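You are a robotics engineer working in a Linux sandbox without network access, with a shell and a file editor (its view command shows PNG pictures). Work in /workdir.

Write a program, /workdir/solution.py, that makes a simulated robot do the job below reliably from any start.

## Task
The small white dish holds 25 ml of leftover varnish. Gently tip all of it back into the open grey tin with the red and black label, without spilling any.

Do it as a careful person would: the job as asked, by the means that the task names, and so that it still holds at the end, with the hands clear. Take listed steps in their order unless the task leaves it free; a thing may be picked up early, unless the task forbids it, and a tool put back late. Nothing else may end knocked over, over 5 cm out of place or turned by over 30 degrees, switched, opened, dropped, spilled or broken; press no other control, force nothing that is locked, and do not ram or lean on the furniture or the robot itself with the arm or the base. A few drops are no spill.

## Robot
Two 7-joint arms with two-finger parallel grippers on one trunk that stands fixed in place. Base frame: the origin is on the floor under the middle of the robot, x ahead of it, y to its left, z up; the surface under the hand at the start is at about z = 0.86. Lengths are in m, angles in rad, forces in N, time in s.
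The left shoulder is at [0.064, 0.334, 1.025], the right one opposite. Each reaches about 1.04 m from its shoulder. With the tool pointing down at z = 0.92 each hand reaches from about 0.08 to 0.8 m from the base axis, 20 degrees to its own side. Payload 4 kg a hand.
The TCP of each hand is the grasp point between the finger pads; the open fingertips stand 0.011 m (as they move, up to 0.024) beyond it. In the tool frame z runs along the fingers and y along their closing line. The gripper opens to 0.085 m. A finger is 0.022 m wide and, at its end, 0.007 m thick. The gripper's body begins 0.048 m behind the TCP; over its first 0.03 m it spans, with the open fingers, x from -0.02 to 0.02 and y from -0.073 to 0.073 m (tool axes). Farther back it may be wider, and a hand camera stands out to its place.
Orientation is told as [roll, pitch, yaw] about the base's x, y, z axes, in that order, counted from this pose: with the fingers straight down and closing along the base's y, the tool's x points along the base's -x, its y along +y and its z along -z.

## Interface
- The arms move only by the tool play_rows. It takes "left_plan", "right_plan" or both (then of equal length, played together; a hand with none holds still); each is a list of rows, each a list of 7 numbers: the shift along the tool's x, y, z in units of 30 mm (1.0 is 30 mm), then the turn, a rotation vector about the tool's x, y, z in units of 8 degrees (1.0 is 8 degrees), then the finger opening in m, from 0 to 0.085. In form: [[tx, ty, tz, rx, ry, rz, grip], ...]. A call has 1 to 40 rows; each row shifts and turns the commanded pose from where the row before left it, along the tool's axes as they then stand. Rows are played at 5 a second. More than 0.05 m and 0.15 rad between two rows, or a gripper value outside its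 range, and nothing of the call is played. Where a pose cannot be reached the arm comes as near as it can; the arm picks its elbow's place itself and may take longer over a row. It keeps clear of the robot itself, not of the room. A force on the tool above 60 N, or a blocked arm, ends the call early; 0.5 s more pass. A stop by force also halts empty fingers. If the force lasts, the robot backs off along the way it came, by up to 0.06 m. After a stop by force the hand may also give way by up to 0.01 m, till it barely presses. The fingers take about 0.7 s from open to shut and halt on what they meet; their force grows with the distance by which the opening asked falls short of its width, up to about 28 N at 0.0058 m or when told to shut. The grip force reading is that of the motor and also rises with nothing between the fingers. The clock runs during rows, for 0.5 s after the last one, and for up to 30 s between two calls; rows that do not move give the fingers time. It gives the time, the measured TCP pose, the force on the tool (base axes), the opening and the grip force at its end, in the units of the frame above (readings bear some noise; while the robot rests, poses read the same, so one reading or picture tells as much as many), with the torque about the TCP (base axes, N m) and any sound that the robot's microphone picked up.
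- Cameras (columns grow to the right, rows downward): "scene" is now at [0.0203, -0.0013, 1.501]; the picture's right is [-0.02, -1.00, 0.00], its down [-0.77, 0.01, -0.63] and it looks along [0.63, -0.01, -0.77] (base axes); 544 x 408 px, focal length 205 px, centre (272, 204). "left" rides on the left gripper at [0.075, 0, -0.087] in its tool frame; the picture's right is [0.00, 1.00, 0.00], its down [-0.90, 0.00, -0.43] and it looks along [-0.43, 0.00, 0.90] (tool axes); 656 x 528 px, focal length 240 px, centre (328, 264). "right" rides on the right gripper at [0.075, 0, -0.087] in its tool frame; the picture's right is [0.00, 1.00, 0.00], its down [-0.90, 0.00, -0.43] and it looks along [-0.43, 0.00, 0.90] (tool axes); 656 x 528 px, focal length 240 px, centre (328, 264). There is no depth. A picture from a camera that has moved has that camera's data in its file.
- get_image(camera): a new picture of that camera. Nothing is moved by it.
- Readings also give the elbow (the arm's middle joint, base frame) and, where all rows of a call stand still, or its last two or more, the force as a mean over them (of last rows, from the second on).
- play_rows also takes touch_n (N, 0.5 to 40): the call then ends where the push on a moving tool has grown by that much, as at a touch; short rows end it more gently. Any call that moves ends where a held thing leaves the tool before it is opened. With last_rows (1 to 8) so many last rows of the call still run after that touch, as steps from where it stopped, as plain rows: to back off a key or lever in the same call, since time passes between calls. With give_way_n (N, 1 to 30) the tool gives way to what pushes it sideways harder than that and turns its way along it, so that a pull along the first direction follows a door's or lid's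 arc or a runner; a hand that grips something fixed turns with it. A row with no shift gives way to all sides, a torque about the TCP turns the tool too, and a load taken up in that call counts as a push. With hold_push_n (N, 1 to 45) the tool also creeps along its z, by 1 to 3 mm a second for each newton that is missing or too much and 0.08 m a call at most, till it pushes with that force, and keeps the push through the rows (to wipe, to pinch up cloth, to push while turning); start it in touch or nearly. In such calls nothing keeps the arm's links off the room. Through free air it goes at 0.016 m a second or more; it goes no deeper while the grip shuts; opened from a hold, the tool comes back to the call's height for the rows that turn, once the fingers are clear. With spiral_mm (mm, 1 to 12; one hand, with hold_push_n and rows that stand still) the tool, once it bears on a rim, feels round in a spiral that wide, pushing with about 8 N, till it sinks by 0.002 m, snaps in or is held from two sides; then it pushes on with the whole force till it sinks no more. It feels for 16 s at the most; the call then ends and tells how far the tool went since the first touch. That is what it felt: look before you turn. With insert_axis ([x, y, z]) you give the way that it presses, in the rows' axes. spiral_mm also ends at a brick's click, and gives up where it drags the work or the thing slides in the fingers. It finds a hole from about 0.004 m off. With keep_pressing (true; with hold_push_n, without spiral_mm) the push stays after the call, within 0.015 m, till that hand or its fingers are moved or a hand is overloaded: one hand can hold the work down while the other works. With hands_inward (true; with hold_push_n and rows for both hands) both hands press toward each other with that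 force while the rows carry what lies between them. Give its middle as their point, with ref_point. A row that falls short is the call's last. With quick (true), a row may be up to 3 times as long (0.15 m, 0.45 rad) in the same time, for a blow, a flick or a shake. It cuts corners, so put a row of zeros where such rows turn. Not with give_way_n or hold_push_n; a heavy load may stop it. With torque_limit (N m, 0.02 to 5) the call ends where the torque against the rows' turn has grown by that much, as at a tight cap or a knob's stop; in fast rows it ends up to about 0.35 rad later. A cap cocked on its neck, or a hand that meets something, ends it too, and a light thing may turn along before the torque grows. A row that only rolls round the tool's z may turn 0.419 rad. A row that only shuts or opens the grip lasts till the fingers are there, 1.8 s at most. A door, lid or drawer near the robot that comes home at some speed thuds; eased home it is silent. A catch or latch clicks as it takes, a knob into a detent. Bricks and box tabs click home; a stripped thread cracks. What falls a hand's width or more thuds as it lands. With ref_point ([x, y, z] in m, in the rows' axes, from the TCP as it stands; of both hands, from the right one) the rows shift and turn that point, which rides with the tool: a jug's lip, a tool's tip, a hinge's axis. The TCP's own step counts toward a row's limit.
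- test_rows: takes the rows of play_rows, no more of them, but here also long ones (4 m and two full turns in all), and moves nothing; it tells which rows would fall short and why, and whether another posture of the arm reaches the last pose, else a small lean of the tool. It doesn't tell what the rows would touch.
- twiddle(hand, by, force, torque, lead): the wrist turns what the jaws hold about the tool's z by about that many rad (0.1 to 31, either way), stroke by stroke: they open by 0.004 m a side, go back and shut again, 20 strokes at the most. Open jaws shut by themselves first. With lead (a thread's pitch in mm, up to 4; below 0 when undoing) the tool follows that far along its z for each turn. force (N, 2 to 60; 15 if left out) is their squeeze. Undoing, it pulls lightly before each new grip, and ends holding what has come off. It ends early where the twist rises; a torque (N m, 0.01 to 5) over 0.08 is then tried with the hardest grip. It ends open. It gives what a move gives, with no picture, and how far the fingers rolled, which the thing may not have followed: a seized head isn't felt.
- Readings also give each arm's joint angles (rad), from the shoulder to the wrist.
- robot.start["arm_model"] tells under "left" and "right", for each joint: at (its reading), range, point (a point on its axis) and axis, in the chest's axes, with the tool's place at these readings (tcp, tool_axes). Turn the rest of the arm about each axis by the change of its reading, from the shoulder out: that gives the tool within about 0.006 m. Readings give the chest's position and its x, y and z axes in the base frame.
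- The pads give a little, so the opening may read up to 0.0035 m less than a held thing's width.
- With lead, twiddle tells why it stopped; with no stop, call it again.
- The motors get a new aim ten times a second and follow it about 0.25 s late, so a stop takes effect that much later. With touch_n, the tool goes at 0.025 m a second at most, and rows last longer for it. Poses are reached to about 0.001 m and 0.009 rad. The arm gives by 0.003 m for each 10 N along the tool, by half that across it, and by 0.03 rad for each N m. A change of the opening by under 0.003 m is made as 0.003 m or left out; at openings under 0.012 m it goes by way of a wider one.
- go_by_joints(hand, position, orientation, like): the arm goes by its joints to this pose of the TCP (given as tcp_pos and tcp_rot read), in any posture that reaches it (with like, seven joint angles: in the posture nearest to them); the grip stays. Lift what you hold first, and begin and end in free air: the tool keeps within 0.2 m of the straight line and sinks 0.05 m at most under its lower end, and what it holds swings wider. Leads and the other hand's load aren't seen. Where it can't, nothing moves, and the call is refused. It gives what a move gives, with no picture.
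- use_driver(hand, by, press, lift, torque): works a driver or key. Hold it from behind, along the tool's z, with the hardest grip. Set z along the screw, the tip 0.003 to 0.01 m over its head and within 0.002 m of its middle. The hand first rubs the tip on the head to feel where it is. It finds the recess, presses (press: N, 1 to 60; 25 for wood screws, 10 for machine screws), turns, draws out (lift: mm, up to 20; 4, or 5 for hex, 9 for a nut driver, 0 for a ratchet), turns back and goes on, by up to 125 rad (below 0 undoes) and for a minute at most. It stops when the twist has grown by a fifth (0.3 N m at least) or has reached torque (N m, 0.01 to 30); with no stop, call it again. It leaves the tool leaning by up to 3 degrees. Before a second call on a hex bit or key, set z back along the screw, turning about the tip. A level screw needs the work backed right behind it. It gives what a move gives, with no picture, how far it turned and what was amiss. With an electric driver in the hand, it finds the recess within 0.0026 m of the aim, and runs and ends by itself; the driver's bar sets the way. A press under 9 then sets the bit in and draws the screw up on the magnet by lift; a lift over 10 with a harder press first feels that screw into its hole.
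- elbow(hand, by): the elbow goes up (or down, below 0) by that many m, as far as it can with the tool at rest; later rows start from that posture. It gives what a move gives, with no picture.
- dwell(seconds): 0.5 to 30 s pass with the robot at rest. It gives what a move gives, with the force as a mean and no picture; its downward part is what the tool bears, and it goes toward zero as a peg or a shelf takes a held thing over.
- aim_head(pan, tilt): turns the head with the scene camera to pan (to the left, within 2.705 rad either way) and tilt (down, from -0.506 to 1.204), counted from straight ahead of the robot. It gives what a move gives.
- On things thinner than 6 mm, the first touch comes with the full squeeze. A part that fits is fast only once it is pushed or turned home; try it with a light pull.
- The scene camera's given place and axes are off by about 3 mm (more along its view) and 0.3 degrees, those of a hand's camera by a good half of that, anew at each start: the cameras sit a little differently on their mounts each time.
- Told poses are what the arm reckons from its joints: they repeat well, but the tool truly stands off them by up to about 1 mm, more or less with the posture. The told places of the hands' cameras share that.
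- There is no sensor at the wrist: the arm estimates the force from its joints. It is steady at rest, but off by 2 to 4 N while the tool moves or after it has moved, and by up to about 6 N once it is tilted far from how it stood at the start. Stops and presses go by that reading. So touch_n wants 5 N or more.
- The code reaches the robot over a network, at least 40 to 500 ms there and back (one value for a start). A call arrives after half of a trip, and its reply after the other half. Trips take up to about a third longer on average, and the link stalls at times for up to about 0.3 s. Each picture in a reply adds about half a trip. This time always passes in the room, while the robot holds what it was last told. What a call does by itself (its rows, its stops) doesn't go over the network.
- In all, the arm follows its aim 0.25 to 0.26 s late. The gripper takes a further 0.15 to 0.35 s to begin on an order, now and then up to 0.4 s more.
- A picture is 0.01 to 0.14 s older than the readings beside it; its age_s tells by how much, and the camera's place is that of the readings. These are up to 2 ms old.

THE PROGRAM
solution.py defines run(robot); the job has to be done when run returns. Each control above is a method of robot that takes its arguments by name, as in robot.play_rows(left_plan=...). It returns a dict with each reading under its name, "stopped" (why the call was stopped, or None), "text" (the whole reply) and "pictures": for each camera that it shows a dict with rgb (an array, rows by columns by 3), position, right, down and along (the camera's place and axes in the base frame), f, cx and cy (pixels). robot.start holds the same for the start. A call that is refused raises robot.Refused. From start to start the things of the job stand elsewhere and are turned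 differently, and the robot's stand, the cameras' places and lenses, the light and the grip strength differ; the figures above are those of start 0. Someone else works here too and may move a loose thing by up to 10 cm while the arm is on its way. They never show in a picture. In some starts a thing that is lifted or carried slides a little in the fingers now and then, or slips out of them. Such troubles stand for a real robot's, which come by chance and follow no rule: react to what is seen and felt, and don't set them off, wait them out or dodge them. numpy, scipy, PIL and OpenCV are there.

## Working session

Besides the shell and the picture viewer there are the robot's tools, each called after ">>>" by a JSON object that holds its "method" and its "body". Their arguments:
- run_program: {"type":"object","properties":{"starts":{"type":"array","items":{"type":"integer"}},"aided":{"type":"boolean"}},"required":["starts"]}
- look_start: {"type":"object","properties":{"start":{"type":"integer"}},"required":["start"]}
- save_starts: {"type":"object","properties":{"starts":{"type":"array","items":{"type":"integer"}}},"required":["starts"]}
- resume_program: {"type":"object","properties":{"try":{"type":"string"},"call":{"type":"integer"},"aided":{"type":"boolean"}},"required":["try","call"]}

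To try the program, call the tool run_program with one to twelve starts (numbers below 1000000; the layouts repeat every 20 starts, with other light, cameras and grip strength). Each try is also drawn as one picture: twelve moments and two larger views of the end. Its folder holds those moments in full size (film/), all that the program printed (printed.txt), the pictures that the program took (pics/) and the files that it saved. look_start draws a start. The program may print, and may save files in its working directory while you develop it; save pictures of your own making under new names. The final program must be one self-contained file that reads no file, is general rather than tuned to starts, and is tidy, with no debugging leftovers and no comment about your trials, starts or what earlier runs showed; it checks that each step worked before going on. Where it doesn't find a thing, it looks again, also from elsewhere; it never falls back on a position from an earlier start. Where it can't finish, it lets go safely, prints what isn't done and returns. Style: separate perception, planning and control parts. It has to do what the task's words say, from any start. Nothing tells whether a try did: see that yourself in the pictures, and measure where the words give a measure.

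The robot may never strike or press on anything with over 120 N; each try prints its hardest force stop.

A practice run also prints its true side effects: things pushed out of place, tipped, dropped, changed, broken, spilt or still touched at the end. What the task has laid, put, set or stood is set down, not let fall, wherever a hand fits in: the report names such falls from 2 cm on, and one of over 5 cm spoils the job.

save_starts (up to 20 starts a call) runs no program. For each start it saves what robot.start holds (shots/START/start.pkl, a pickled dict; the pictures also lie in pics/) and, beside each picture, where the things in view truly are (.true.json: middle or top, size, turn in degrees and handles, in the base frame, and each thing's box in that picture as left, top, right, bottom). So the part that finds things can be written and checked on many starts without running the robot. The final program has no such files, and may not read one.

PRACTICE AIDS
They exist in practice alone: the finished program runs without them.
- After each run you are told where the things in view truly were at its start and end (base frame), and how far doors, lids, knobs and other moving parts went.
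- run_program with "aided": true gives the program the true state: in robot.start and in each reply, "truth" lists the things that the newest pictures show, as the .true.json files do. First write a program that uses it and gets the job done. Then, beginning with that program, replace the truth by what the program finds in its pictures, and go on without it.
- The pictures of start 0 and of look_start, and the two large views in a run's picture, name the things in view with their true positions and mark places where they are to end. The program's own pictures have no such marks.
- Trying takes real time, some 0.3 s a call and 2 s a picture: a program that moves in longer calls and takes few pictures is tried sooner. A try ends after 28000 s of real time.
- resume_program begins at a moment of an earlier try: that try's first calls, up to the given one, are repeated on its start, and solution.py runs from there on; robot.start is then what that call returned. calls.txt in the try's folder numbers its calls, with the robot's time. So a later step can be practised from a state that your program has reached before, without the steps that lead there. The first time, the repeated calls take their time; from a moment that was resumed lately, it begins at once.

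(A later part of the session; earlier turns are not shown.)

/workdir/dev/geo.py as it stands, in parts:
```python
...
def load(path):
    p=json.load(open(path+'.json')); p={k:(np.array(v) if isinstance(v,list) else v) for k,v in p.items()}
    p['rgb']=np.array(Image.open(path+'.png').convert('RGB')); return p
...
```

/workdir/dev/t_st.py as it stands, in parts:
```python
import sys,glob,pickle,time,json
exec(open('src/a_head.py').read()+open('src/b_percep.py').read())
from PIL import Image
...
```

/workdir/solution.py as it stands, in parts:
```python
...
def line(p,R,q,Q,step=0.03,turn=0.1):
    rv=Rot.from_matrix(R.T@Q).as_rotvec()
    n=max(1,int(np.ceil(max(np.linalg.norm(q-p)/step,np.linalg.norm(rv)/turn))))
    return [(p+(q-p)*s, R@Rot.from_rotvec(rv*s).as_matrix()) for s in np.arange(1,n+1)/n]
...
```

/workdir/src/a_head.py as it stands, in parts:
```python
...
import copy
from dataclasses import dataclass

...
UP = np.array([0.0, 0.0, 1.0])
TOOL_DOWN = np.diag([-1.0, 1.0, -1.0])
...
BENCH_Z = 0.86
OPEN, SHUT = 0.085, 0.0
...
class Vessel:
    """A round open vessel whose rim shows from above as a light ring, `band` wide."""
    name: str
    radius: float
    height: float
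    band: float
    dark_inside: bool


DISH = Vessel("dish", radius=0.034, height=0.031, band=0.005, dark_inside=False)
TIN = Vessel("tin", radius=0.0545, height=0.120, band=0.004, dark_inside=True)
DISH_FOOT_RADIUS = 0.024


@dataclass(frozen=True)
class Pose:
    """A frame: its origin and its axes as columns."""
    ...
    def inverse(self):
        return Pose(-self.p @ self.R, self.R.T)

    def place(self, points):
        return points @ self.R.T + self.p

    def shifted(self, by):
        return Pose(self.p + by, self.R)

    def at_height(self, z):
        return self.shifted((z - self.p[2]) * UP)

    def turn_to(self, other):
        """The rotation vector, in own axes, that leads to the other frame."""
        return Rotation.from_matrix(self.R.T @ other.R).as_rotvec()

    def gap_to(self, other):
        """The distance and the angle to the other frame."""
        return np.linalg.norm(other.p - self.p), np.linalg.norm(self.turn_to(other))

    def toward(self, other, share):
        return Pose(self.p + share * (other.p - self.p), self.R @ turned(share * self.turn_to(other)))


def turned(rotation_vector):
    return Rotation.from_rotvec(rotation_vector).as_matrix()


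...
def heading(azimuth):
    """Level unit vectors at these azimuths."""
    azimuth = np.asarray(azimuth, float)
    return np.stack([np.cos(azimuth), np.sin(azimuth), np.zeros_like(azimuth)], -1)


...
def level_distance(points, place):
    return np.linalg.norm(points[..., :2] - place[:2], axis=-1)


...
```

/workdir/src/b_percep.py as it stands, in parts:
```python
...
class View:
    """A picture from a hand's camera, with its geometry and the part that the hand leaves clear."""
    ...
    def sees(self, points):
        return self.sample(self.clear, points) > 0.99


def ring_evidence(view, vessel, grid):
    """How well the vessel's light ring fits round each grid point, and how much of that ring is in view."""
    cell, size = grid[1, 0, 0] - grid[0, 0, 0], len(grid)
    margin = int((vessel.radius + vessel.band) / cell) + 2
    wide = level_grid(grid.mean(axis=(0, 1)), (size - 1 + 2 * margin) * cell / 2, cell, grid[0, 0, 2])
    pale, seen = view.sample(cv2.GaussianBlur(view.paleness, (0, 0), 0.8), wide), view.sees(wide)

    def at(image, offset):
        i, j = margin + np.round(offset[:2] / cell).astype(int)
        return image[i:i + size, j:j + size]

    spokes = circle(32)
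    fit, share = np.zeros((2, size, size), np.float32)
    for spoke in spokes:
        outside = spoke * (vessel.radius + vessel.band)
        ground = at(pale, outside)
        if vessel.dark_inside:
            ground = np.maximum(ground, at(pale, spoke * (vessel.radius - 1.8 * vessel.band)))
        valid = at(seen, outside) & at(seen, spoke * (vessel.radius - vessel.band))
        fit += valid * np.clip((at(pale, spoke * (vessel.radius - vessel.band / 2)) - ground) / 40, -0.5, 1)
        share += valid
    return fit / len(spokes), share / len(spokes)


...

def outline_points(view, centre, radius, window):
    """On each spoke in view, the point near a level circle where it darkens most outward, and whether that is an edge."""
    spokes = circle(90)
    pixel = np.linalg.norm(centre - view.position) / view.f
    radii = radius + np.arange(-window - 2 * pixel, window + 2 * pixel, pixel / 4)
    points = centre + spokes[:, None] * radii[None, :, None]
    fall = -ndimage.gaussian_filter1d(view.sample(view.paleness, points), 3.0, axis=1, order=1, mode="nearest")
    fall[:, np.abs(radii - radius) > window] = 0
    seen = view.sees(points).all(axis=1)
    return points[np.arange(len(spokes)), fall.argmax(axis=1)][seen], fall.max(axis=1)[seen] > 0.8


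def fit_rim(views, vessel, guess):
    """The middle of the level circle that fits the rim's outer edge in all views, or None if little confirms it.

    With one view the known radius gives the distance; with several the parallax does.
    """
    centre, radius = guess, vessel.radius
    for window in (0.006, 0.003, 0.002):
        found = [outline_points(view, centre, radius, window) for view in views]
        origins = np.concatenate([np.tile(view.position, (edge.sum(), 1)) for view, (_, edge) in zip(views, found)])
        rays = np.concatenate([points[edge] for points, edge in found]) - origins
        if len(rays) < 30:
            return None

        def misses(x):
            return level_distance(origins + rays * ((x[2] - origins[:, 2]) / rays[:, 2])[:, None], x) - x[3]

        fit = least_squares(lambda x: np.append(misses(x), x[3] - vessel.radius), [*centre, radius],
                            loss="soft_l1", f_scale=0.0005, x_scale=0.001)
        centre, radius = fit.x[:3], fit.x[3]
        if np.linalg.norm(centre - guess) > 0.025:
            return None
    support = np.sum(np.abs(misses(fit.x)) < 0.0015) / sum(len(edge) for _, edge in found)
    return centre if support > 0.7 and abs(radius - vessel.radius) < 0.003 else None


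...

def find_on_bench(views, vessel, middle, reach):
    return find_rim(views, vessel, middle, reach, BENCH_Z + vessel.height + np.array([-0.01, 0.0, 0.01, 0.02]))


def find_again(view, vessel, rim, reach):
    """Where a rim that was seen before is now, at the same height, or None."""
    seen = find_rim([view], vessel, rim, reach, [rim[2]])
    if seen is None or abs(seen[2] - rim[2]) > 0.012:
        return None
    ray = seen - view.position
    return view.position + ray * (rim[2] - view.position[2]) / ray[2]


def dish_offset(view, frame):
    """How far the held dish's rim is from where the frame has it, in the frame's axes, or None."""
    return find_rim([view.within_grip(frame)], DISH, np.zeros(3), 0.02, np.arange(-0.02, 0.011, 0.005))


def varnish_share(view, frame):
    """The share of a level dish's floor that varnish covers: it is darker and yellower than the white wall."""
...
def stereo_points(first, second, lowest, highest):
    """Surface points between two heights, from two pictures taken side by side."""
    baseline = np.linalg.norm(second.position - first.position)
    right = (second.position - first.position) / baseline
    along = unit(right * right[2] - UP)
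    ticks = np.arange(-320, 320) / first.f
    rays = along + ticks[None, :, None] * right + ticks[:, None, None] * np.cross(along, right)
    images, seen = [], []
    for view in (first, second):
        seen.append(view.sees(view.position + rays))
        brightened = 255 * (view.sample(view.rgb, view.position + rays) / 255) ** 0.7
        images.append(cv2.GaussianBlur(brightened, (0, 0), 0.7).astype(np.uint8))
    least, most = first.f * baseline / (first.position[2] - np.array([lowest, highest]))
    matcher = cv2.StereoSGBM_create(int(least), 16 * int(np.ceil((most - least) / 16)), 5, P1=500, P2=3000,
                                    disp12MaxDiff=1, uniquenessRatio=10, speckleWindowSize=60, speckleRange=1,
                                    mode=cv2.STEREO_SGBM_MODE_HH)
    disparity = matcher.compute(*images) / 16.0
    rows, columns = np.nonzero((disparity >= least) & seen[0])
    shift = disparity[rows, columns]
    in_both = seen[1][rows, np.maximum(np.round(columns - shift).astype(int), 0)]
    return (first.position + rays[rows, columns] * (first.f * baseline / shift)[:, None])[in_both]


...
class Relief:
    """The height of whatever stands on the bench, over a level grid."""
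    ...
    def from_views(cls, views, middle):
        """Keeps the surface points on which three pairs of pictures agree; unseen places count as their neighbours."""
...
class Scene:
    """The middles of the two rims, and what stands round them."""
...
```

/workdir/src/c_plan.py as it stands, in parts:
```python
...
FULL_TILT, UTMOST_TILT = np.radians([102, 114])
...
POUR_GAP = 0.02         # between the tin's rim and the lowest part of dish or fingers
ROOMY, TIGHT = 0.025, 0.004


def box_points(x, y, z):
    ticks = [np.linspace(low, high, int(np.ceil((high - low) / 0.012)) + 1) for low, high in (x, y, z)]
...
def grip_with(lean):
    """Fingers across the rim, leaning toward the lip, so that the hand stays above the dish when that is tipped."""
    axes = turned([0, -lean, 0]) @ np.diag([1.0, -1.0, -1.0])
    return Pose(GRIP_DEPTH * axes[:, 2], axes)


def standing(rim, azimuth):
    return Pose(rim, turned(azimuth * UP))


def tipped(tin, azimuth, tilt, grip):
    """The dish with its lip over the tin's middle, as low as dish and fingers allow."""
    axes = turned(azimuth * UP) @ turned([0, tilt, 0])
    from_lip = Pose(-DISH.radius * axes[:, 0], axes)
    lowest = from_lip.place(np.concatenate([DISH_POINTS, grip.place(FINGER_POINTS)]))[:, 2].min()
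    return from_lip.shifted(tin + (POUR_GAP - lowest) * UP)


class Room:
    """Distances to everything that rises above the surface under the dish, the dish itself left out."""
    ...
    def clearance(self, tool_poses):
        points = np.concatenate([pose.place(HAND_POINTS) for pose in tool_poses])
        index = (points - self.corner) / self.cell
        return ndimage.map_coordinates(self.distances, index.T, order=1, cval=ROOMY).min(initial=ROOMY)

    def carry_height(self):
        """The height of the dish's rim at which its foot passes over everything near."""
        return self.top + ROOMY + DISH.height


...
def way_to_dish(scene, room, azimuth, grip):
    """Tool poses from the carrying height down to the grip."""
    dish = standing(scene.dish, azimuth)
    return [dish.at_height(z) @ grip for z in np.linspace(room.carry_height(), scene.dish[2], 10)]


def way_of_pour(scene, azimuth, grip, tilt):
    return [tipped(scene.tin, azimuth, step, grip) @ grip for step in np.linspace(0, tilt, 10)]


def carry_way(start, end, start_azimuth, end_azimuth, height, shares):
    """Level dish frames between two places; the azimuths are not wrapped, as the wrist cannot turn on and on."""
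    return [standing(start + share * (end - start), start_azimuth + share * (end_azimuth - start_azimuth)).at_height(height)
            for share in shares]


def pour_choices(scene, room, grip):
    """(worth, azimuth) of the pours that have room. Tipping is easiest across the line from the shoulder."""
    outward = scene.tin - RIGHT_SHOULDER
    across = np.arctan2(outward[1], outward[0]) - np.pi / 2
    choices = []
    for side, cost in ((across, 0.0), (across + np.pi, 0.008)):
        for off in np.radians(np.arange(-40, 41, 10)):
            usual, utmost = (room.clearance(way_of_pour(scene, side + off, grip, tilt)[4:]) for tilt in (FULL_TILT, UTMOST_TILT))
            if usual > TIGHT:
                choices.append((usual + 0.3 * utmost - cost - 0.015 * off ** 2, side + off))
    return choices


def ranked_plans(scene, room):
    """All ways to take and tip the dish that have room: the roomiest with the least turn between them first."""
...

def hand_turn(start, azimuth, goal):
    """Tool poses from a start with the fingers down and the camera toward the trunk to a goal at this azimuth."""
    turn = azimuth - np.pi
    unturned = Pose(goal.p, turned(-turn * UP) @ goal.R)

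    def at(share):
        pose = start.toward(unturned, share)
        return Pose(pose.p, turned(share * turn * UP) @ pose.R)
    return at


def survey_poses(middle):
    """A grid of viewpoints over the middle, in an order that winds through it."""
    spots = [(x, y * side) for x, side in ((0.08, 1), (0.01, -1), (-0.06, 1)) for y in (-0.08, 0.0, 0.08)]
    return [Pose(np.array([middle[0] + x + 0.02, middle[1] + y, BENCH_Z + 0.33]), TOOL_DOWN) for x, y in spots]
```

```bash
cd /workdir && python3 - <<'E'
s=open('src/b_percep.py').read()
s=s.replace("""            return level_distance(origins + rays * ((x[2] - origins[:, 2]) / rays[:, 2])[:, None], x) - x[3]
""","""            on_plane = origins + rays * ((x[2] - origins[:, 2]) / rays[:, 2])[:, None]
            return (level_distance(on_plane, x) / x[3] - 1) * vessel.radius
""")
open('src/b_percep.py','w').write(s)
E
python3 dev/t_held.py
```

```text
004_start0 at [ 2.5 -1.9  0.1] s1.00 r34.0 | up [ 3.  -0.2 -0.8] s1.00 r34.0 | over [ 2.   0.1 -0.4] s0.91 r34.0 | p24 [ 1.9  0.2 -0.5] s1.00 r34.0 | p48 [ 1.8  0.2 -0.7] s0.98 r34.0 | back [ 2.   0.1 -0.3] s0.99 r34.0
004_start3 at [ 0.   0.7 -6.2] s1.00 r34.0 | up [  0.3  -1.4 -13.1] s0.99 r34.0 | over [ -1.7  -2.7 -13.5] s0.98 r34.0 | p24 [ -1.7  -3.  -14.5] s0.99 r34.0 | p48 [ -1.7  -2.9 -14.4] s0.98 r34.0 | back [ -1.6  -2.9 -14.1] s1.00 r34.0
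004_start6 at [ 3.7 -1.  -3.3] s1.00 r34.0 | up [ 4.1 -1.3 -4. ] s1.00 r34.0 | over [ 3.8 -1.  -3.3] s0.91 r34.0 | p24 [ 3.8 -1.  -3.5] s0.99 r34.0 | p48 [ 3.7 -0.9 -3.9] s1.00 r34.0 | back [ 3.8 -1.  -3.5] s0.99 r34.0
005_start12 at [-2.2  0.1  3.9] s1.00 r34.0 | up [-2.2 -0.4  2.8] s1.00 r34.0 | over [-4.2  0.6  3.2] s0.96 r34.0 | p24 [-4.3  0.6  3.1] s0.97 r34.0 | p48 [-4.5  0.7  2.9] s0.92 r34.0 | back [-4.1  0.5  3.3] s0.97 r34.0
005_start25 at [-2.9  0.3 -0.6] s1.00 r34.0 | up [-2.7 -1.  -1. ] s0.98 r34.0 | over [-2.8 -0.5 -0.7] s0.93 r34.0 | p24 [-2.9 -0.5 -0.6] s0.96 r34.0 | p48 [-3.  -0.3 -1.2] s0.97 r34.0 | back [-2.8 -0.5 -0.7] s0.94 r34.0
005_start3 at [-4.  -0.2  2.5] s1.00 r34.0 | up [-3.7 -1.1  1.8] s1.00 r34.0 | over [-6.7 -1.6  1.3] s0.99 r34.0 | p24 [-6.8 -1.6  1.3] s0.98 r34.0 | p48 [-6.9 -1.5  0.9] s1.00 r34.0 | back [-6.8 -2.5  0.8] s0.97 r34.0
005_start47 at [-2.9  0.1 -3.6] s1.00 r34.0 | up [-2.8 -0.3 -4.4] s1.00 r34.0 | over [-2.9  0.1 -4.1] s0.96 r34.0 | p24 [-3.1  0.1 -4. ] s0.96 r34.0 | p48 [-3.2  0.2 -4.4] s0.96 r34.0 | back [-2.9  0.1 -4. ] s0.96 r34.0
```

View /workdir/pics/a.png

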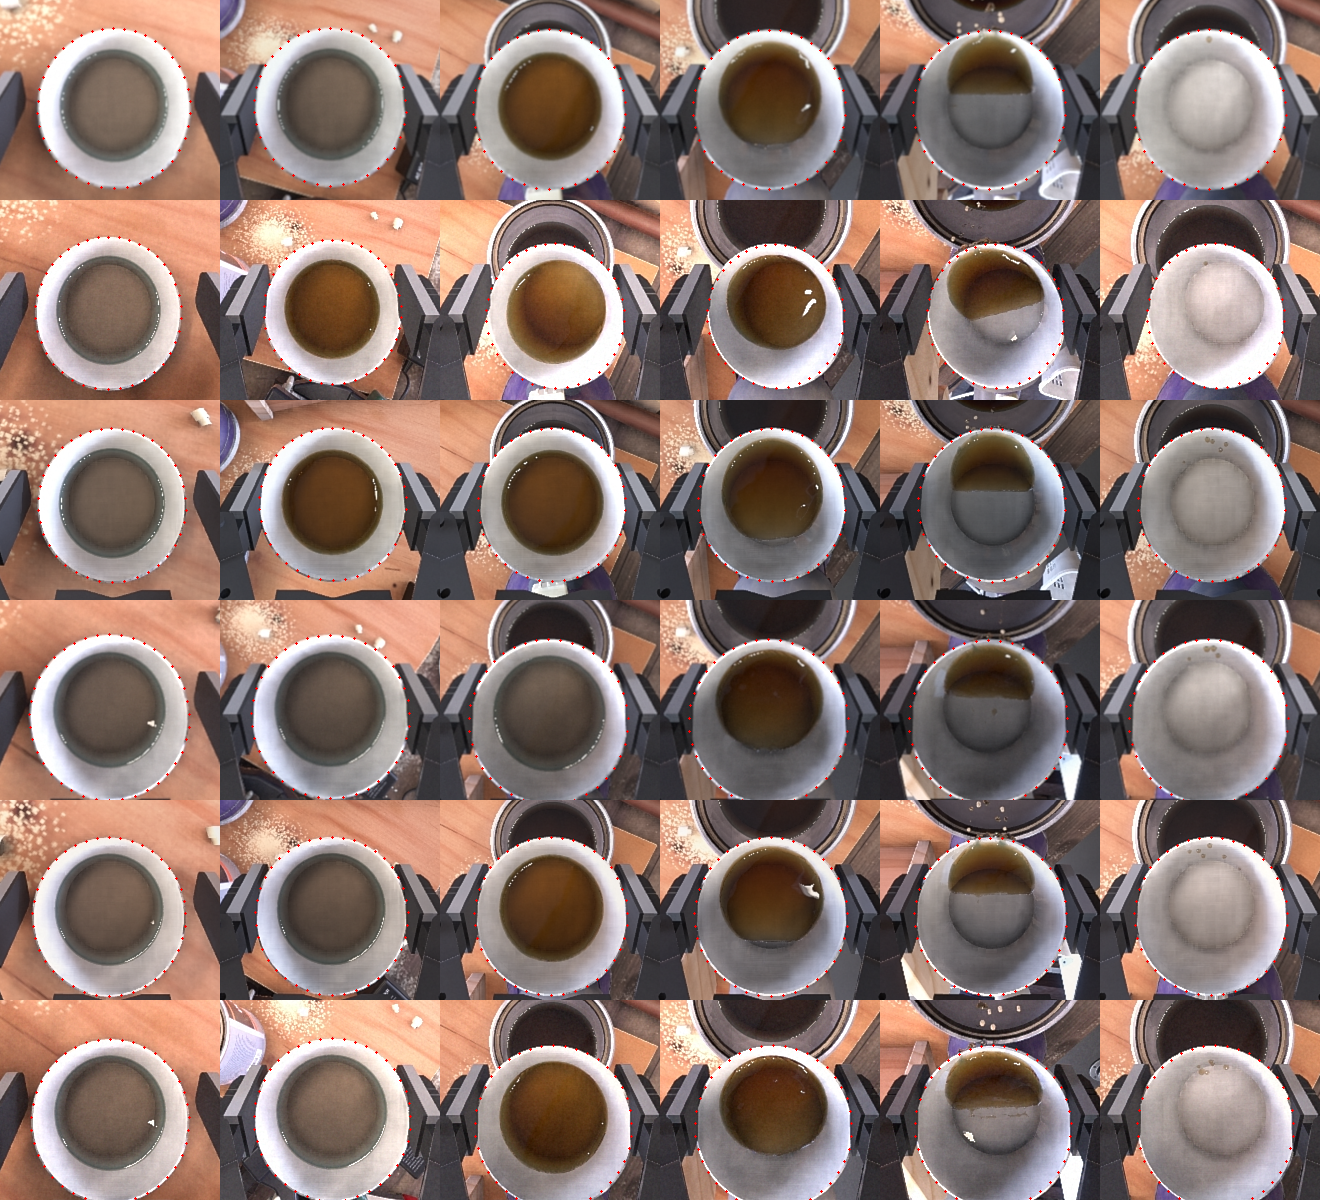

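```bash
cd /workdir && python3 - <<'E'
import pickle,json,numpy as np,glob
np.set_printoptions(precision=3,suppress=True,linewidth=200)
for k in range(0,20,1):
    s=pickle.load(open(f'shots/{k}/start.pkl','rb'))
    T={}
    for f in glob.glob(f'shots/{k}/**/*.true.json',recursive=True):
        j=json.load(open(f)); j=j if isinstance(j,list) else j.get('things',j)
        for t in j: T[t['name']]=t
    d=T['glue dish']
    print(k,np.array(s['left_tcp_pos']),np.array(s['left_tcp_rot']),np.array(s['right_tcp_pos']),np.array(s['right_tcp_rot']),d['size'])
E
grep -h "^t " runs/005_start12/log.txt | sed -n '2p;8p;18p;26p;31p' | cut -c1-260; cat runs/005_start12/calls.txt | head -8
```

```text
0 [0.46  0.006 1.196] [ 0.    -0.001  0.002] [ 0.352 -0.296  1.196] [0. 0. 0.] [0.068, 0.066, 0.031]
1 [0.36  0.107 1.196] [-0.002  0.    -0.002] [ 0.331 -0.177  1.196] [0. 0. 0.] [0.068, 0.066, 0.031]
2 [0.37  0.071 1.225] [0. 0. 0.] [ 0.322 -0.195  1.196] [0. 0. 0.] [0.068, 0.066, 0.031]
3 [0.459 0.019 1.197] [-0.002 -0.002  0.002] [ 0.335 -0.316  1.226] [-0.002  0.    -0.003] [0.068, 0.066, 0.031]
4 [0.371 0.062 1.196] [0.    0.002 0.004] [ 0.331 -0.178  1.196] [0.    0.002 0.   ] [0.068, 0.066, 0.031]
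5 [0.356 0.124 1.196] [0.004 0.    0.   ] [ 0.373 -0.269  1.196] [0. 0. 0.] [0.068, 0.066, 0.031]
6 [0.36  0.106 1.229] [0. 0. 0.] [ 0.338 -0.167  1.196] [ 0.    -0.002  0.   ] [0.068, 0.066, 0.031]
7 [0.366 0.087 1.196] [0. 0. 0.] [ 0.367 -0.276  1.196] [0. 0. 0.] [0.068, 0.066, 0.031]
8 [0.37  0.066 1.196] [0. 0. 0.] [ 0.378 -0.262  1.196] [ 0.     0.    -0.001] [0.068, 0.066, 0.031]
9 [0.457 0.056 1.196] [ 0.    -0.002  0.002] [ 0.311 -0.211  1.24 ] [-0.005  0.004 -0.007] [0.068, 0.066, 0.031]
10 [0.371 0.058 1.196] [ 0.     0.    -0.002] [ 0.296 -0.232  1.241] [0. 0. 0.] [0.068, 0.066, 0.031]
11 [0.369 0.073 1.196] [0.    0.    0.002] [ 0.3   -0.227  1.241] [0. 0. 0.] [0.068, 0.066, 0.031]
12 [0.373 0.05  1.217] [0.002 0.    0.   ] [ 0.319 -0.199  1.224] [ 0.    -0.002  0.002] [0.068, 0.066, 0.031]
13 [0.37  0.065 1.196] [0.    0.    0.001] [ 0.288 -0.242  1.258] [ 0.002 -0.001  0.002] [0.068, 0.066, 0.031]
14 [0.372 0.056 1.196] [0. 0. 0.] [ 0.369 -0.275  1.196] [0. 0. 0.] [0.068, 0.066, 0.031]
15 [0.367 0.081 1.196] [0. 0. 0.] [ 0.319 -0.199  1.196] [0. 0. 0.] [0.068, 0.066, 0.031]
16 [0.367 0.085 1.196] [-0.002 -0.002  0.002] [ 0.382 -0.256  1.195] [0.002 0.    0.004] [0.068, 0.066, 0.031]
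17 [0.36  0.11  1.196] [0.    0.    0.002] [ 0.301 -0.226  1.221] [ 0.002 -0.002  0.004] [0.068, 0.066, 0.031]
18 [0.365 0.092 1.196] [ 0.    -0.004  0.   ] [ 0.375 -0.267  1.196] [0. 0. 0.] [0.068, 0.066, 0.031]
19 [0.368 0.079 1.196] [0. 0. 0.] [ 0.325 -0.189  1.196] [0.    0.002 0.002] [0.068, 0.066, 0.031]
t 10.4 right [0.4708, -0.19, 1.1802] [0.002, -0.002, 0.0] F [-0.4, 0.3, -1.4] gap 0.0853 0.0 q [-0.283, 0.517, -1.227, 1.042, 0.508, 1.869, 2.405] el [0.2522, -0.396, 1.394] []
t 25.7 right [0.5763, -0.0751, 0.9576] [0.002, 0.583, -0.962] F [1.3, 0.5, -0.6] gap 0.0853 0.1 q [-0.122, 1.004, -0.85, 0.948, 0.11, 1.491, 1.703] el [0.4089, -0.3801, 1.2551] []
t 45.5 right [0.5738, -0.0721, 1.0807] [-0.002, 0.581, -1.075] F [0.7, 0.1, -1.2] gap 0.0668 34.6 q [-0.084, 0.874, -0.848, 0.756, 0.033, 1.691, 1.536] el [0.3781, -0.3639, 1.2981] []
t 63.7 right [0.3884, -0.1378, 1.0314] [0.0, 0.569, 2.096] F [0.1, -0.7, -1.6] gap 0.0659 32.2 q [0.956, 0.316, 0.024, 1.689, 0.517, 1.407, -2.136] el [0.14, -0.2262, 1.425] []
t 96.7 right [0.388, -0.1373, 1.0312] [0.0, 0.571, 2.091] F [0.1, -1.5, -2.1] gap 0.0659 31.8 q [0.97, 0.319, 0.04, 1.686, 0.513, 1.41, -2.136] el [0.139, -0.2241, 1.4239] []
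1 3.2 s play_rows
2 8.3 s go_by_joints
3 8.7 s get_image
4 10.4 s play_rows
5 10.8 s get_image
6 12.5 s play_rows
7 12.9 s get_image
8 14.7 s play_rows
```

```bash
cd /workdir && python3 - <<'E'
s=open('src/c_plan.py').read()
# generic way between two tool poses replaces carry_way and hand_turn
a=s.index('def carry_way'); b=s.index('def pour_choices')
s=s[:a]+s[b:]
a=s.index('def hand_turn'); b=s.index('def survey_poses')
s=s[:a]+'''def azimuth_of(tool):
    """Where the camera's side of the hand faces, told within the one turn that the wrist can make."""
    return (np.arctan2(tool.R[0, 1], -tool.R[1, 1]) - WRIST_STOP) % (2 * np.pi) + WRIST_STOP


def way_between(start, goal, shares):
    """Tool poses on the straight way; the hand turns about the vertical, so a held dish stays level."""
    turn = (azimuth_of(goal) - azimuth_of(start)) * UP
    unturned = Pose(goal.p, turned(-turn) @ goal.R)
    poses = [start.toward(unturned, share) for share in shares]
    return [Pose(pose.p, turned(share * turn) @ pose.R) for pose, share in zip(poses, shares)]


'''+s[b:]
s=s.replace("ROOMY, TIGHT = 0.025, 0.004\n","ROOMY, TIGHT = 0.025, 0.004\nWRIST_STOP = np.radians(-130)\nLOOK_HEIGHT = BENCH_Z + 0.33\n")
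s=s.replace("BENCH_Z + 0.33]), TOOL_DOWN) for x, y in spots]","LOOK_HEIGHT]), TOOL_DOWN) for x, y in spots]")
open('src/c_plan.py','w').write(s.rstrip()+'\n\n\n')
s=open('src/b_percep.py').read()
open('src/b_percep.py','w').write(s.rstrip()+'\n\n\n')
s=open('src/a_head.py').read()
open('src/a_head.py','w').write(s.rstrip()+'\n\n\n')
E
cat > src/d_ctrl.py <<'E'
# ------------------------------------------------------------------- control

class Trouble(Exception):
    """A step did not work out."""


@dataclass(frozen=True)
class Pace:
    """The longest shift and turn of one row."""
    shift: float
    turn: float


BRISK, STEADY, GENTLE = Pace(0.04, 0.13), Pace(0.014, 0.06), Pace(0.005, 0.03)


class Arm:
    """Moves one arm from pose to pose and keeps its latest readings."""

    ROW_SHIFT, ROW_TURN, MOST_ROWS = 0.03, np.radians(8), 40

    def __init__(self, robot, side):
        self.robot, self.side, self.opening = robot, side, OPEN
        self.note(robot.start)

    def note(self, reply):
        axes = Rotation.from_euler("xyz", reply[f"{self.side}_tcp_rot"]).as_matrix() @ TOOL_DOWN
        self.pose = Pose(np.array(reply[f"{self.side}_tcp_pos"], float), axes)
        self.gap = reply[f"{self.side}_finger_gap"]
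        return reply

    def rows_through(self, poses):
        rows = [[*(before.inverse().place(after.p) / self.ROW_SHIFT), *(before.turn_to(after) / self.ROW_TURN), self.opening]
                for before, after in zip([self.pose] + poses, poses)]
        return {f"{self.side}_plan": np.array(rows).tolist()}

    def reaches(self, goals):
        """Whether the arm could go through these poses, one after the other."""
        poses = []
        for start, goal in zip([self.pose] + goals, goals):
            count = 1 + int(abs(azimuth_of(goal) - azimuth_of(start)) / 0.8)
            poses += way_between(start, goal, np.arange(1, count + 1) / count)
        return "fall short" not in self.robot.test_rows(**self.rows_through(poses))["text"]

    def glide(self, goal, pace, **options):
        """Goes toward the goal in legs that start and end softly. Returns why it was stopped, or None."""
        start = self.pose
        samples = way_between(start, goal, np.linspace(0, 1, 9))
        distance, angle = np.sum([a.gap_to(b) for a, b in zip(samples, samples[1:])], axis=0)
        count = 2 + int(np.pi / 2 * max(distance / pace.shift, angle / pace.turn))
        legs = int(np.ceil(count / self.MOST_ROWS))
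        eased = (1 - np.cos(np.linspace(0, np.pi, int(np.ceil(count / legs)) + 1)[1:])) / 2
        for leg in range(legs):
            poses = way_between(start, goal, (leg + eased) / legs)
            stopped = self.note(self.robot.play_rows(**self.rows_through(poses), **options))["stopped"]
            if stopped:
                return stopped
            distance, angle = self.pose.gap_to(poses[-1])
            if distance > 0.008 or angle > 0.06:
                raise Trouble(f"the {self.side} arm fell short of its aim")
        return None

    def move(self, goal, pace, **options):
        stopped = self.glide(goal, pace, **options)
        if stopped:
            raise Trouble(f"the {self.side} arm was stopped: {stopped}")

    def take_posture(self, goal, postures):
        """Goes to the goal by the joints, in the first of these postures that it finds a way to; else straight."""
        orientation = Rotation.from_matrix(goal.R @ TOOL_DOWN).as_euler("xyz").tolist()
        for posture in postures:
            try:
                self.note(self.robot.go_by_joints(hand=self.side, position=goal.p.tolist(), orientation=orientation, like=posture))
                break
            except self.robot.Refused:
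                continue
        self.move(goal, BRISK)

    def set_fingers(self, opening):
        self.opening = opening
        self.note(self.robot.play_rows(**self.rows_through([self.pose])))

    def wait(self, seconds):
        self.note(self.robot.dwell(seconds=seconds))

    def look(self):
        picture = self.robot.get_image(camera=self.side)["pictures"][self.side]
        return View(picture, holding=self.opening == SHUT)


E
cat > src/e_job.py <<'E'
# ------------------------------------------------------------------- the job

ATTEMPTS = 5
LEFT_REST = Pose(np.array([0.42, 0.38, 1.25]), turned(0.7 * UP) @ TOOL_DOWN)
WORK_POSTURES = ([0.0, 0.4, -0.4, 1.2, 0.2, 1.7, 2.6], [-0.8, 0.6, -1.4, 1.2, 0.5, 1.7, 2.6])
SEARCH_SPOTS = [np.array([x, y]) for y in (-0.1, -0.35, 0.1) for x in (0.4, 0.58)]
GUARD_N, SET_DOWN_N = 8, 6
MOVED = 0.015           # a thing that is farther than this from where it was seen has been moved
SLID = 0.012            # a dish that has slid farther than this in the fingers is taken anew
TIP_STEP = np.radians(17)


class Job:
    def __init__(self, robot):
        self.robot = robot
        self.left, self.arm = Arm(robot, "left"), Arm(robot, "right")
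        self.middle = None      # between dish and tin, as last seen
        self.scene = self.room = self.plan = None
        self.grip = None        # as planned, later as seen
        self.first_grip = None  # as seen before the lift
        self.emptied = False

    def attempt(self):
        if self.left.pose.gap_to(LEFT_REST)[0] > 0.05:
            self.left.move(LEFT_REST, BRISK)
        self.survey()
        self.choose_plan()
        self.reach_for_dish()
        self.lift_dish()
        self.aim_at_tin()
        self.empty_dish()

    # Finding the things

    def search(self):
        """The place between dish and tin, from the first pictures, else from other spots over the bench."""
        rims = {}

        def look_through(views, middle):
            for vessel in (DISH, TIN):
                for view in views:
                    if rims.get(vessel) is None:
                        rims[vessel] = find_on_bench([view], vessel, middle, 0.36)
            return all(rim is not None for rim in rims.values())

        found = look_through([View(self.robot.start["pictures"][side]) for side in ("left", "right")], SEARCH_SPOTS[0])
        for spot in SEARCH_SPOTS:
            if not found:
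                self.arm.move(Pose(np.append(spot, LOOK_HEIGHT + 0.05), TOOL_DOWN), BRISK)
                found = look_through([self.arm.look()], spot)
        if not found:
            raise Trouble("found no " + " and no ".join(vessel.name for vessel, rim in rims.items() if rim is None))
        return (rims[DISH] + rims[TIN]) / 2

    def survey(self):
        middle, self.middle = self.search() if self.middle is None else self.middle, None
        views = []
        for pose in survey_poses(middle):
            if views or self.scene:
                self.arm.move(pose, BRISK)
            else:
                self.arm.take_posture(pose, WORK_POSTURES)
            views.append(self.arm.look())
        dish, tin = (find_on_bench(views[-3:], vessel, middle, 0.26) for vessel in (DISH, TIN))
        if dish is None or tin is None:
            raise Trouble("dish and tin were not both seen from above")
        self.middle = (dish + tin) / 2
        self.scene = Scene(dish, tin, Relief.from_views(views, middle))
        self.room = Room(self.scene)

    def choose_plan(self):
        """The best plan that the arm can follow."""
        bad_takes, bad_pours = set(), set()
        for plan in ranked_plans(self.scene, self.room):
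            take, pour = (plan.lean, plan.take_azimuth), (plan.lean, plan.pour_azimuth)
            if take in bad_takes or pour in bad_pours:
                continue
            grip = grip_with(plan.lean)
            to_dish = way_to_dish(self.scene, self.room, plan.take_azimuth, grip)
            taking = [to_dish[0], to_dish[-1], to_dish[0]]
            if self.arm.reaches(taking + way_of_pour(self.scene, plan.pour_azimuth, grip, UTMOST_TILT)):
                self.plan, self.grip = plan, grip
                return
            if self.arm.reaches(taking):
                bad_pours.add(pour)
            else:
                bad_takes.add(take)
        raise Trouble("found no way to take and tip the dish")

    # Taking the dish

    def at_dish(self, z):
        return standing(self.scene.dish, self.plan.take_azimuth).at_height(z) @ self.grip

    def reach_for_dish(self):
        """Lowers the open fingers round the dish, and looks on the way whether all still stands as surveyed."""
        self.arm.move(self.at_dish(self.room.carry_height()), BRISK)
        for height in (0.06, 0.0):
            view = self.arm.look()
            dish = find_again(view, DISH, self.scene.dish, 0.03)
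            if dish is None or level_distance(dish, self.scene.dish) > MOVED:
                raise Trouble("the dish is no longer where it was")
            self.scene = replace(self.scene, dish=dish)
            self.arm.move(self.at_dish(dish[2] + height), STEADY, touch_n=GUARD_N)
        self.see_grip()
        if level_distance(self.grip.p, grip_with(self.plan.lean).p) > 0.007:
            raise Trouble("the dish is not between the fingers")
        self.first_grip = self.grip

    def see_grip(self):
        """Notes how the dish lies in the hand. Returns the picture."""
        view = self.arm.look()
        offset = dish_offset(view, self.arm.pose @ self.grip.inverse())
        if offset is None:
            raise Trouble("the dish was not seen between the fingers")
        self.grip = self.grip.shifted(-offset)
        return view

    def holds_dish(self):
        return self.arm.opening == SHUT and abs(self.arm.gap - 2 * DISH.radius) < 0.012

    def carry(self, goal, pace):
        self.arm.move(goal, pace)
        if not self.holds_dish():
            raise Trouble("the dish has left the fingers")

    def check_grip(self):
        view = self.see_grip()
        if self.grip.gap_to(self.first_grip)[0] > SLID:
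            raise Trouble("the dish has slid in the fingers")
        return view

    def lift_dish(self):
        self.arm.set_fingers(SHUT)
        if not self.holds_dish():
            raise Trouble("the fingers missed the dish")
        self.carry(self.arm.pose.shifted(0.02 * UP), GENTLE)
        self.check_grip()
        self.carry(self.at_dish(self.room.carry_height()), STEADY)
        self.check_grip()

    # Pouring

    def over_tin(self, tilt):
        return tipped(self.scene.tin, self.plan.pour_azimuth, tilt, self.grip) @ self.grip

    def aim_at_tin(self):
        """Brings the level dish to the tin, which it looks for from short of it and, if need be, from either side."""
        for turn in (0.0, 1.0, -1.0):
            stand_off = self.scene.tin - 0.1 * heading(self.plan.pour_azimuth + turn)
            self.carry(standing(stand_off, self.plan.pour_azimuth).at_height(self.room.carry_height()) @ self.grip, STEADY)
            tin = find_again(self.check_grip(), TIN, self.scene.tin, 0.03)
            if tin is not None:
                break
        if tin is None or level_distance(tin, self.scene.tin) > MOVED:
            raise Trouble("the tin is no longer where it was")
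        self.scene = replace(self.scene, tin=tin)
        self.carry(self.over_tin(0).at_height(self.arm.pose.p[2]), STEADY)
        self.carry(self.over_tin(0), STEADY)

    def tilt(self):
        return np.arccos(min((self.arm.pose @ self.grip.inverse()).R[2, 2], 1))

    def tip_to(self, goal, pace):
        """Turns the dish about its lip, in steps that keep the lip over the tin's middle."""
        start = self.tilt()
        for tilt in np.linspace(start, goal, 1 + round(abs(goal - start) / TIP_STEP + 0.4))[1:]:
            self.carry(self.over_tin(tilt), pace)

    def empty_dish(self):
        for tilt, seconds in ((FULL_TILT, 5), (UTMOST_TILT, 12)):
            self.tip_to(TIP_STEP, GENTLE)
            tin = find_again(self.check_grip(), TIN, self.scene.tin, 0.03)
            if tin is None or level_distance(tin, self.scene.tin) > MOVED:
                raise Trouble("the tin is not under the dish's lip")
            self.tip_to(tilt, GENTLE)
            self.arm.wait(seconds)
            self.tip_to(0, STEADY)
            view = self.see_grip()
            self.emptied = varnish_share(view, self.arm.pose @ self.grip.inverse()) < 0.05
            if self.emptied:
                return
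        raise Trouble("varnish is left in the dish")

    # Ending an attempt

    def put_back(self):
        """Levels the dish over the tin, carries it to where it stood and lowers it until it is borne."""
        self.tip_to(0, STEADY)
        if level_distance(self.arm.pose.p, self.scene.dish) > 0.03:
            above = self.at_dish(self.room.carry_height())
            self.carry(self.arm.pose.at_height(above.p[2]), STEADY)
            self.carry(above, STEADY)
        near = self.at_dish(self.scene.dish[2] + 0.025)
        if self.arm.pose.p[2] > near.p[2]:
            self.arm.glide(near, STEADY, touch_n=GUARD_N)
        for _ in range(3):
            self.arm.glide(self.at_dish(self.scene.dish[2] - 0.004), Pace(0.003, 0.02), touch_n=SET_DOWN_N)
            if self.arm.pose.p[2] < self.at_dish(self.scene.dish[2] + 0.01).p[2]:
                return
        raise Trouble("the dish met something above the place where it stood")

    def let_go(self):
        """Puts back what is held and takes the open hand up."""
        try:
            if self.holds_dish():
                self.put_back()
        finally:
            if self.holds_dish():
                self.arm.set_fingers(OPEN)
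            self.arm.move(self.arm.pose.shifted(0.03 * UP), GENTLE)
            self.arm.move(self.arm.pose.at_height(LOOK_HEIGHT), BRISK)
            self.arm.set_fingers(OPEN)


def run(robot):
    job = Job(robot)
    for _ in range(ATTEMPTS):
        for step in (job.attempt, job.let_go):
            try:
                step()
            except (Trouble, robot.Refused) as trouble:
                print(f"Trouble: {trouble}.")
        if job.emptied:
            print("The varnish is back in the tin.")
            return
    print("Not done: the varnish was not seen to go back into the tin.")
E
sed -i 's/^from dataclasses import dataclass$/from dataclasses import dataclass, replace/' src/a_head.py
cat > dev/wrap.py <<'E'


# ---- development wrapper (not in the final program)
import pickle as _pk, inspect as _ins, time as _tm
_run = run
class _Spy:
    def __init__(s, r):
        s._r=r; s.start=r.start; s.Refused=r.Refused; s.f=open('log.txt','w'); s.n=0; s.last=r.start; s.c=0
        s._log('start',r.start)
    def _who(s):
        return '>'.join([f.function for f in _ins.stack()[::-1] if f.function not in ('run','_who','_log','call','attempt','glide','move','carry','look','<module>','_run') and f.filename==__file__][-3:]) if '__file__' in globals() else ''
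    def _log(s,name,rep):
        if 'right_tcp_pos' in rep: s.last=rep
        L=s.last; T={t['name']:t for t in rep.get('truth',[])}
        d,t=T.get('glue dish'),T.get('polyurethane tin')
        p=np.array(L['right_tcp_pos']); R=Rotation.from_euler('xyz',L['right_tcp_rot']).as_matrix()@TOOL_DOWN
        x=f"{s.c:3d} {L['t']:6.1f} {name[:4]} {s._who():38s} p{np.round(p*1000).astype(int).tolist()} g{L['right_finger_gap']*1000:.1f} F{L['right_contact_force']}"
        if d: x+=f" D{np.round(np.array(d['centre'])*1000).astype(int).tolist()} y{d['yaw']} t{d['tilt']}"+(f" rel{np.round(1000*R.T@(np.array(d['centre'])-p),1).tolist()}" if L['right_finger_gap']<0.08 or np.linalg.norm(np.array(d['centre'])-p)<0.04 else '')
        if t: x+=f" T{np.round(np.array(t['centre'][:2])*1000).astype(int).tolist()}"
        if name in('go_by_joints','dwell','start'): x+=f" q{L['right_joint angles']}"
        if name=='test_rows': x+=' '+rep['text'][:150]
        if rep.get('stopped'): x+=' STOP '+str(rep['stopped'])
        print(x,file=s.f,flush=True)
        if name=='get_image':
            _pk.dump(dict(rep,last={k:v for k,v in L.items() if k!='pictures'},who=s._who()),open(f'{s.c:03d}.pkl','wb'))
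    def __getattr__(s,name):
        def call(**kw):
            try: rep=getattr(s._r,name)(**kw)
            except s.Refused as e:
                print('REFUSED',name,e,file=s.f,flush=True); raise
            s.c+=1; s._log(name,rep); return rep
        return call
_cp=Job.choose_plan
def _choose(self):
    _cp(self); p=self.plan; g=self.grip
    print('PLAN',np.degrees([p.lean,p.take_azimuth,p.pour_azimuth]).round(),'dish',(self.scene.dish*1000).round(1),'tin',(self.scene.tin*1000).round(1),'top',round(self.room.top,3),'clear',(1000*np.array([self.room.clearance(way_to_dish(self.scene,self.room,p.take_azimuth,g)),self.room.clearance(way_of_pour(self.scene,p.pour_azimuth,g,FULL_TILT))])).round(),file=self.robot.f,flush=True)
    _pk.dump((self.scene.dish,self.scene.tin,self.scene.relief.heights,self.scene.relief.grid[0,0]),open(f'scene{self.robot.c}.pk','wb'))
Job.choose_plan=_choose
_sg=Job.see_grip
def _see(self):
    v=_sg(self)
    print('GRIP',((grip_with(self.plan.lean).p-self.grip.p)*1000).round(1),'share %.2f'%varnish_share(v,self.arm.pose@self.grip.inverse()),file=self.robot.f,flush=True)
    return v
Job.see_grip=_see
def run(robot):
    _run(_Spy(robot))
E
cat > dev/build.sh <<'E'
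#!/bin/bash
cd /workdir
cat src/[a-e]_*.py > solution.py
if [ "$1" = dev ]; then cat dev/wrap.py >> solution.py; fi
python3 -c "import ast;ast.parse(open('solution.py').read())" && wc -l solution.py
E
chmod +x dev/build.sh; dev/build.sh dev
cat > dev/t_start.py <<'E'
import sys,glob,pickle,time,json
exec(''.join(open(f).read() for f in sorted(glob.glob('src/[abc]_*.py'))))
np.set_printoptions(precision=0,suppress=True,linewidth=200)
for k in range(20):
    s=pickle.load(open(f'shots/{k}/start.pkl','rb')); T={}
    for f in glob.glob(f'shots/{k}/**/*.true.json',recursive=True):
        j=json.load(open(f)); j=j if isinstance(j,list) else j.get('things',j)
        for t in j: T[t['name']]=t
    t0=time.time(); line=[]
    for V,n,z in ((DISH,'glue dish',0.897),(TIN,'polyurethane tin',0.986)):
        for c in ('left','right'):
            r=find_on_bench([View(s['pictures'][c])],V,np.array([0.4,-0.1]),0.36)
            line.append(str(None if r is None else 1000*(r-[*T[n]['centre'][:2],z])).ljust(22))
    print(k,*line,'%.1f'%(time.time()-t0))
E
python3 dev/t_start.py
```

```text
821 solution.py
0 None                   None                   [-1.  4.  1.]          [-1.  0.  5.]          0.7
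1 [-6.  3. 11.]          None                   [1. 1. 3.]             [ 0.  1. -1.]          0.6
2 None                   None                   [ 1. -1.  1.]          [-0. -2.  1.]          0.6
3 [-1.  1.  4.]          None                   [ 0. -3. -1.]          [ 1. -1.  3.]          0.6
4 [-10.   4.  14.]       [-14.  -9.  17.]       [0. 3. 4.]             [1. 0. 1.]             0.6
5 [-7.  5. 12.]          [-4. -9.  6.]          [0. 3. 2.]             [ 1. -2. -2.]          0.6
6 [-2.  5.  8.]          [-4. -2.  8.]          [ 3.  2. -1.]          [ 3.  2. -1.]          0.5
7 [-5.  5. 11.]          [-4. -7.  7.]          [2. 3. 2.]             [ 1. -1. -1.]          0.6
8 [-7.  3.  9.]          None                   [-0.  1.  1.]          [-0. -2.  5.]          0.6
9 [-2.  7.  5.]          [-16.  -7.  18.]       [ 1.  3. -2.]          [-2.  1.  4.]          0.5
10 [-10.   0.   9.]       None                   [-3. -2.  1.]          [-5. -1.  5.]          0.6
11 [-4.  7.  4.]          None                   [ 1.  4. -1.]          [ 1.  2. -2.]          0.6
12 [-10.   6.  14.]       [-15.  -4.  17.]       [0. 2. 3.]             [-2.  0.  5.]          0.6
13 [-4.  1.  7.]          [-9. -2. 11.]          [ 0. -1.  1.]          [-1.  2.  3.]          0.6
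14 [-8.  6. 13.]          [-6. -5.  8.]          [-2.  3.  3.]          [ 2.  1. -3.]          0.6
15 [-8.  4. 13.]          [ 3.  3. -0.]          [0. 1. 4.]             [-2.  2.  6.]          0.6
16 [-2.  4.  7.]          [-7. -4. 10.]          [2. 2. 1.]             [ 1.  2. -0.]          0.6
17 None                   None                   [0. 1. 0.]             [1. 0. 5.]             0.6
18 None                   [-5. -3.  7.]          [1. 1. 2.]             [-1.  2.  1.]          0.5
19 [-10.   4.  11.]       [-10.  -4.  11.]       [-3.  1.  3.]          [-2. -1.  2.]          0.5
```

```bash
cd /workdir && python3 - <<'E'
s=open('src/a_head.py').read()
s=s.replace('''    dark_inside: bool
''','''    dark_walls: bool
''').replace("dark_inside=","dark_walls=")
s=s.replace("DISH_FOOT_RADIUS = 0.024\n","DISH_FOOT_RADIUS = 0.024\nDISH_FLARE = (DISH.radius - DISH_FOOT_RADIUS) / DISH.height\n")
open('src/a_head.py','w').write(s)
s=open('src/b_percep.py').read()
s=s.replace("vessel.dark_inside","vessel.dark_walls")
s=s.replace("def outline_points(view, centre, radius, window):","def outline_points(view, vessel, centre, radius, window):")
s=s.replace("""    seen = view.sees(points).all(axis=1)
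""","""    seen = view.sees(points).all(axis=1)
    if not vessel.dark_walls:
        # Where a white outer wall is in view, the outline is that of the wall and not of the rim.
        seen &= (spokes - DISH_FLARE * UP) @ (view.position - centre) < radius + 0.05 * view.position[2] - 0.05 * centre[2]
""".replace("radius + 0.05 * view.position[2] - 0.05 * centre[2]","radius"))
s=s.replace("outline_points(view, centre, radius, window) for","outline_points(view, vessel, centre, radius, window) for")
open('src/b_percep.py','w').write(s)
s=open('src/e_job.py').read()
s=s.replace("find_on_bench(views[-3:], vessel","find_on_bench(views, vessel")
open('src/e_job.py','w').write(s)
E
python3 dev/t_start.py; python3 dev/t_dbg.py | grep runs
```

```text
0 [-3.  7.  7.]          None                   [-1.  4.  1.]          [-1.  0.  5.]          0.5
1 [-5.  3.  9.]          None                   [1. 1. 3.]             [ 0.  1. -1.]          0.5
2 None                   None                   [ 1. -1.  1.]          [-0. -2.  1.]          0.5
3 [-1.  0.  3.]          None                   [ 0. -3. -1.]          [ 1. -1.  3.]          0.5
4 [-8.  4. 12.]          None                   [0. 3. 4.]             [1. 0. 1.]             0.5
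5 [-7.  5. 12.]          [-2. -7.  4.]          [0. 3. 2.]             [ 1. -2. -2.]          0.5
6 [-0.  4.  6.]          [-1. -1.  6.]          [ 3.  2. -1.]          [ 3.  2. -1.]          0.5
7 [-3.  4.  8.]          None                   [2. 3. 2.]             [ 1. -1. -1.]          0.5
8 [-6.  2.  7.]          None                   [-0.  1.  1.]          [-0. -2.  5.]          0.5
9 [-1.  6.  4.]          [-11.  -5.  12.]       [ 1.  3. -2.]          [-2.  1.  4.]          0.5
10 [-6. -1.  5.]          None                   [-3. -2.  1.]          [-5. -1.  5.]          0.5
11 [-3.  6.  3.]          None                   [ 1.  4. -1.]          [ 1.  2. -2.]          0.6
12 [-8.  5. 12.]          [-12.  -3.  14.]       [0. 2. 3.]             [-2.  0.  5.]          0.5
13 [-3.  1.  5.]          [-6. -1.  8.]          [ 0. -1.  1.]          [-1.  2.  3.]          0.5
14 [-6.  5. 10.]          None                   [-2.  3.  3.]          [ 2.  1. -3.]          0.5
15 [-6.  3. 10.]          None                   [0. 1. 4.]             [-2.  2.  6.]          0.5
16 [-1.  3.  5.]          [-4. -1.  5.]          [2. 2. 1.]             [ 1.  2. -0.]          0.6
17 [-3.  3.  5.]          None                   [0. 1. 0.]             [1. 0. 5.]             0.5
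18 None                   [-4. -2.  6.]          [1. 1. 2.]             [-1.  2.  1.]          0.5
19 [-8.  3.  8.]          [-8. -3.  9.]          [-3.  1.  3.]          [-2. -1.  2.]          0.5
runs/004_start0 2.9 [ 498.2 -108.8  898. ] [ 356.4 -169.7  988.9] 1.024
runs/004_start3 2.8 [ 504.  -131.6  898.2] [ 358.  -171.2  988.3] 1.02
runs/004_start6 2.7 [485.5 -10.1 895.4] [ 359.5 -119.2  985.2] 1.02
runs/005_start12 2.7 [575.9 -75.3 897.8] [ 406.9 -170.8  988.7] 1.02
runs/005_start25 2.7 [492.4 -11.  896.2] [ 358.  -118.6  985.6] 1.02
runs/005_start3 2.6 [ 504.4 -131.5  897.4] [ 358.1 -171.2  987.6] 1.02
```

```bash
cd /workdir && python3 - <<'E'
s=open('src/a_head.py').read()
s=s.replace("DISH_FLARE = (DISH.radius - DISH_FOOT_RADIUS) / DISH.height\n","").replace("dark_walls","dark_inside")
open('src/a_head.py','w').write(s)
s=open('src/b_percep.py').read()
a=s.index("    if not vessel.dark_walls:\n        # Where"); b=s.index("    return points[np.arange(len(spokes))")
s=s[:a]+s[b:]
s=s.replace("dark_walls","dark_inside").replace("outline_points(view, vessel, centre","outline_points(view, centre")
s=s.replace("abs(seen[2] - rim[2]) > 0.012","abs(seen[2] - rim[2]) > 0.02")
open('src/b_percep.py','w').write(s)
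s=open('src/e_job.py').read()
a=s.index("    def search(self):"); b=s.index("    def survey(self):")
s=s[:a]+'''    def search_views(self):
        """Pictures of the bench: the unused first ones, then new ones from spot after spot."""
        while self.first_views:
            yield self.first_views.pop()
        for spot in SEARCH_SPOTS:
            self.arm.move(Pose(np.array([*spot, LOOK_HEIGHT + 0.05]), TOOL_DOWN), BRISK)
            yield self.arm.look()

    def search(self):
        """The place midway between dish and tin."""
        rims = {DISH: None, TIN: None}
        for view in self.search_views():
            for vessel, rim in rims.items():
                if rim is None:
                    rims[vessel] = find_on_bench([view], vessel, view.position + [0.1, 0, 0], 0.36)
            missing = [vessel.name for vessel, rim in rims.items() if rim is None]
            if not missing:
                self.first_views = []
                return (rims[DISH] + rims[TIN]) / 2
        raise Trouble("found no " + " and no ".join(missing))

'''+s[b:]
s=s.replace("""        self.middle = None      # between""","""        self.first_views = [View(robot.start["pictures"][side]) for side in ("right", "left")]
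        self.middle = None      # between""")
s=s.replace("SEARCH_SPOTS = [np.array([x, y]) for y in (-0.1, -0.35, 0.1) for x in (0.4, 0.58)]","SEARCH_SPOTS = [(x, y) for y in (-0.15, -0.38, 0.08) for x in (0.55, 0.38)]")
open('src/e_job.py','w').write(s)
E
dev/build.sh dev
```

```text
823 solution.py
```

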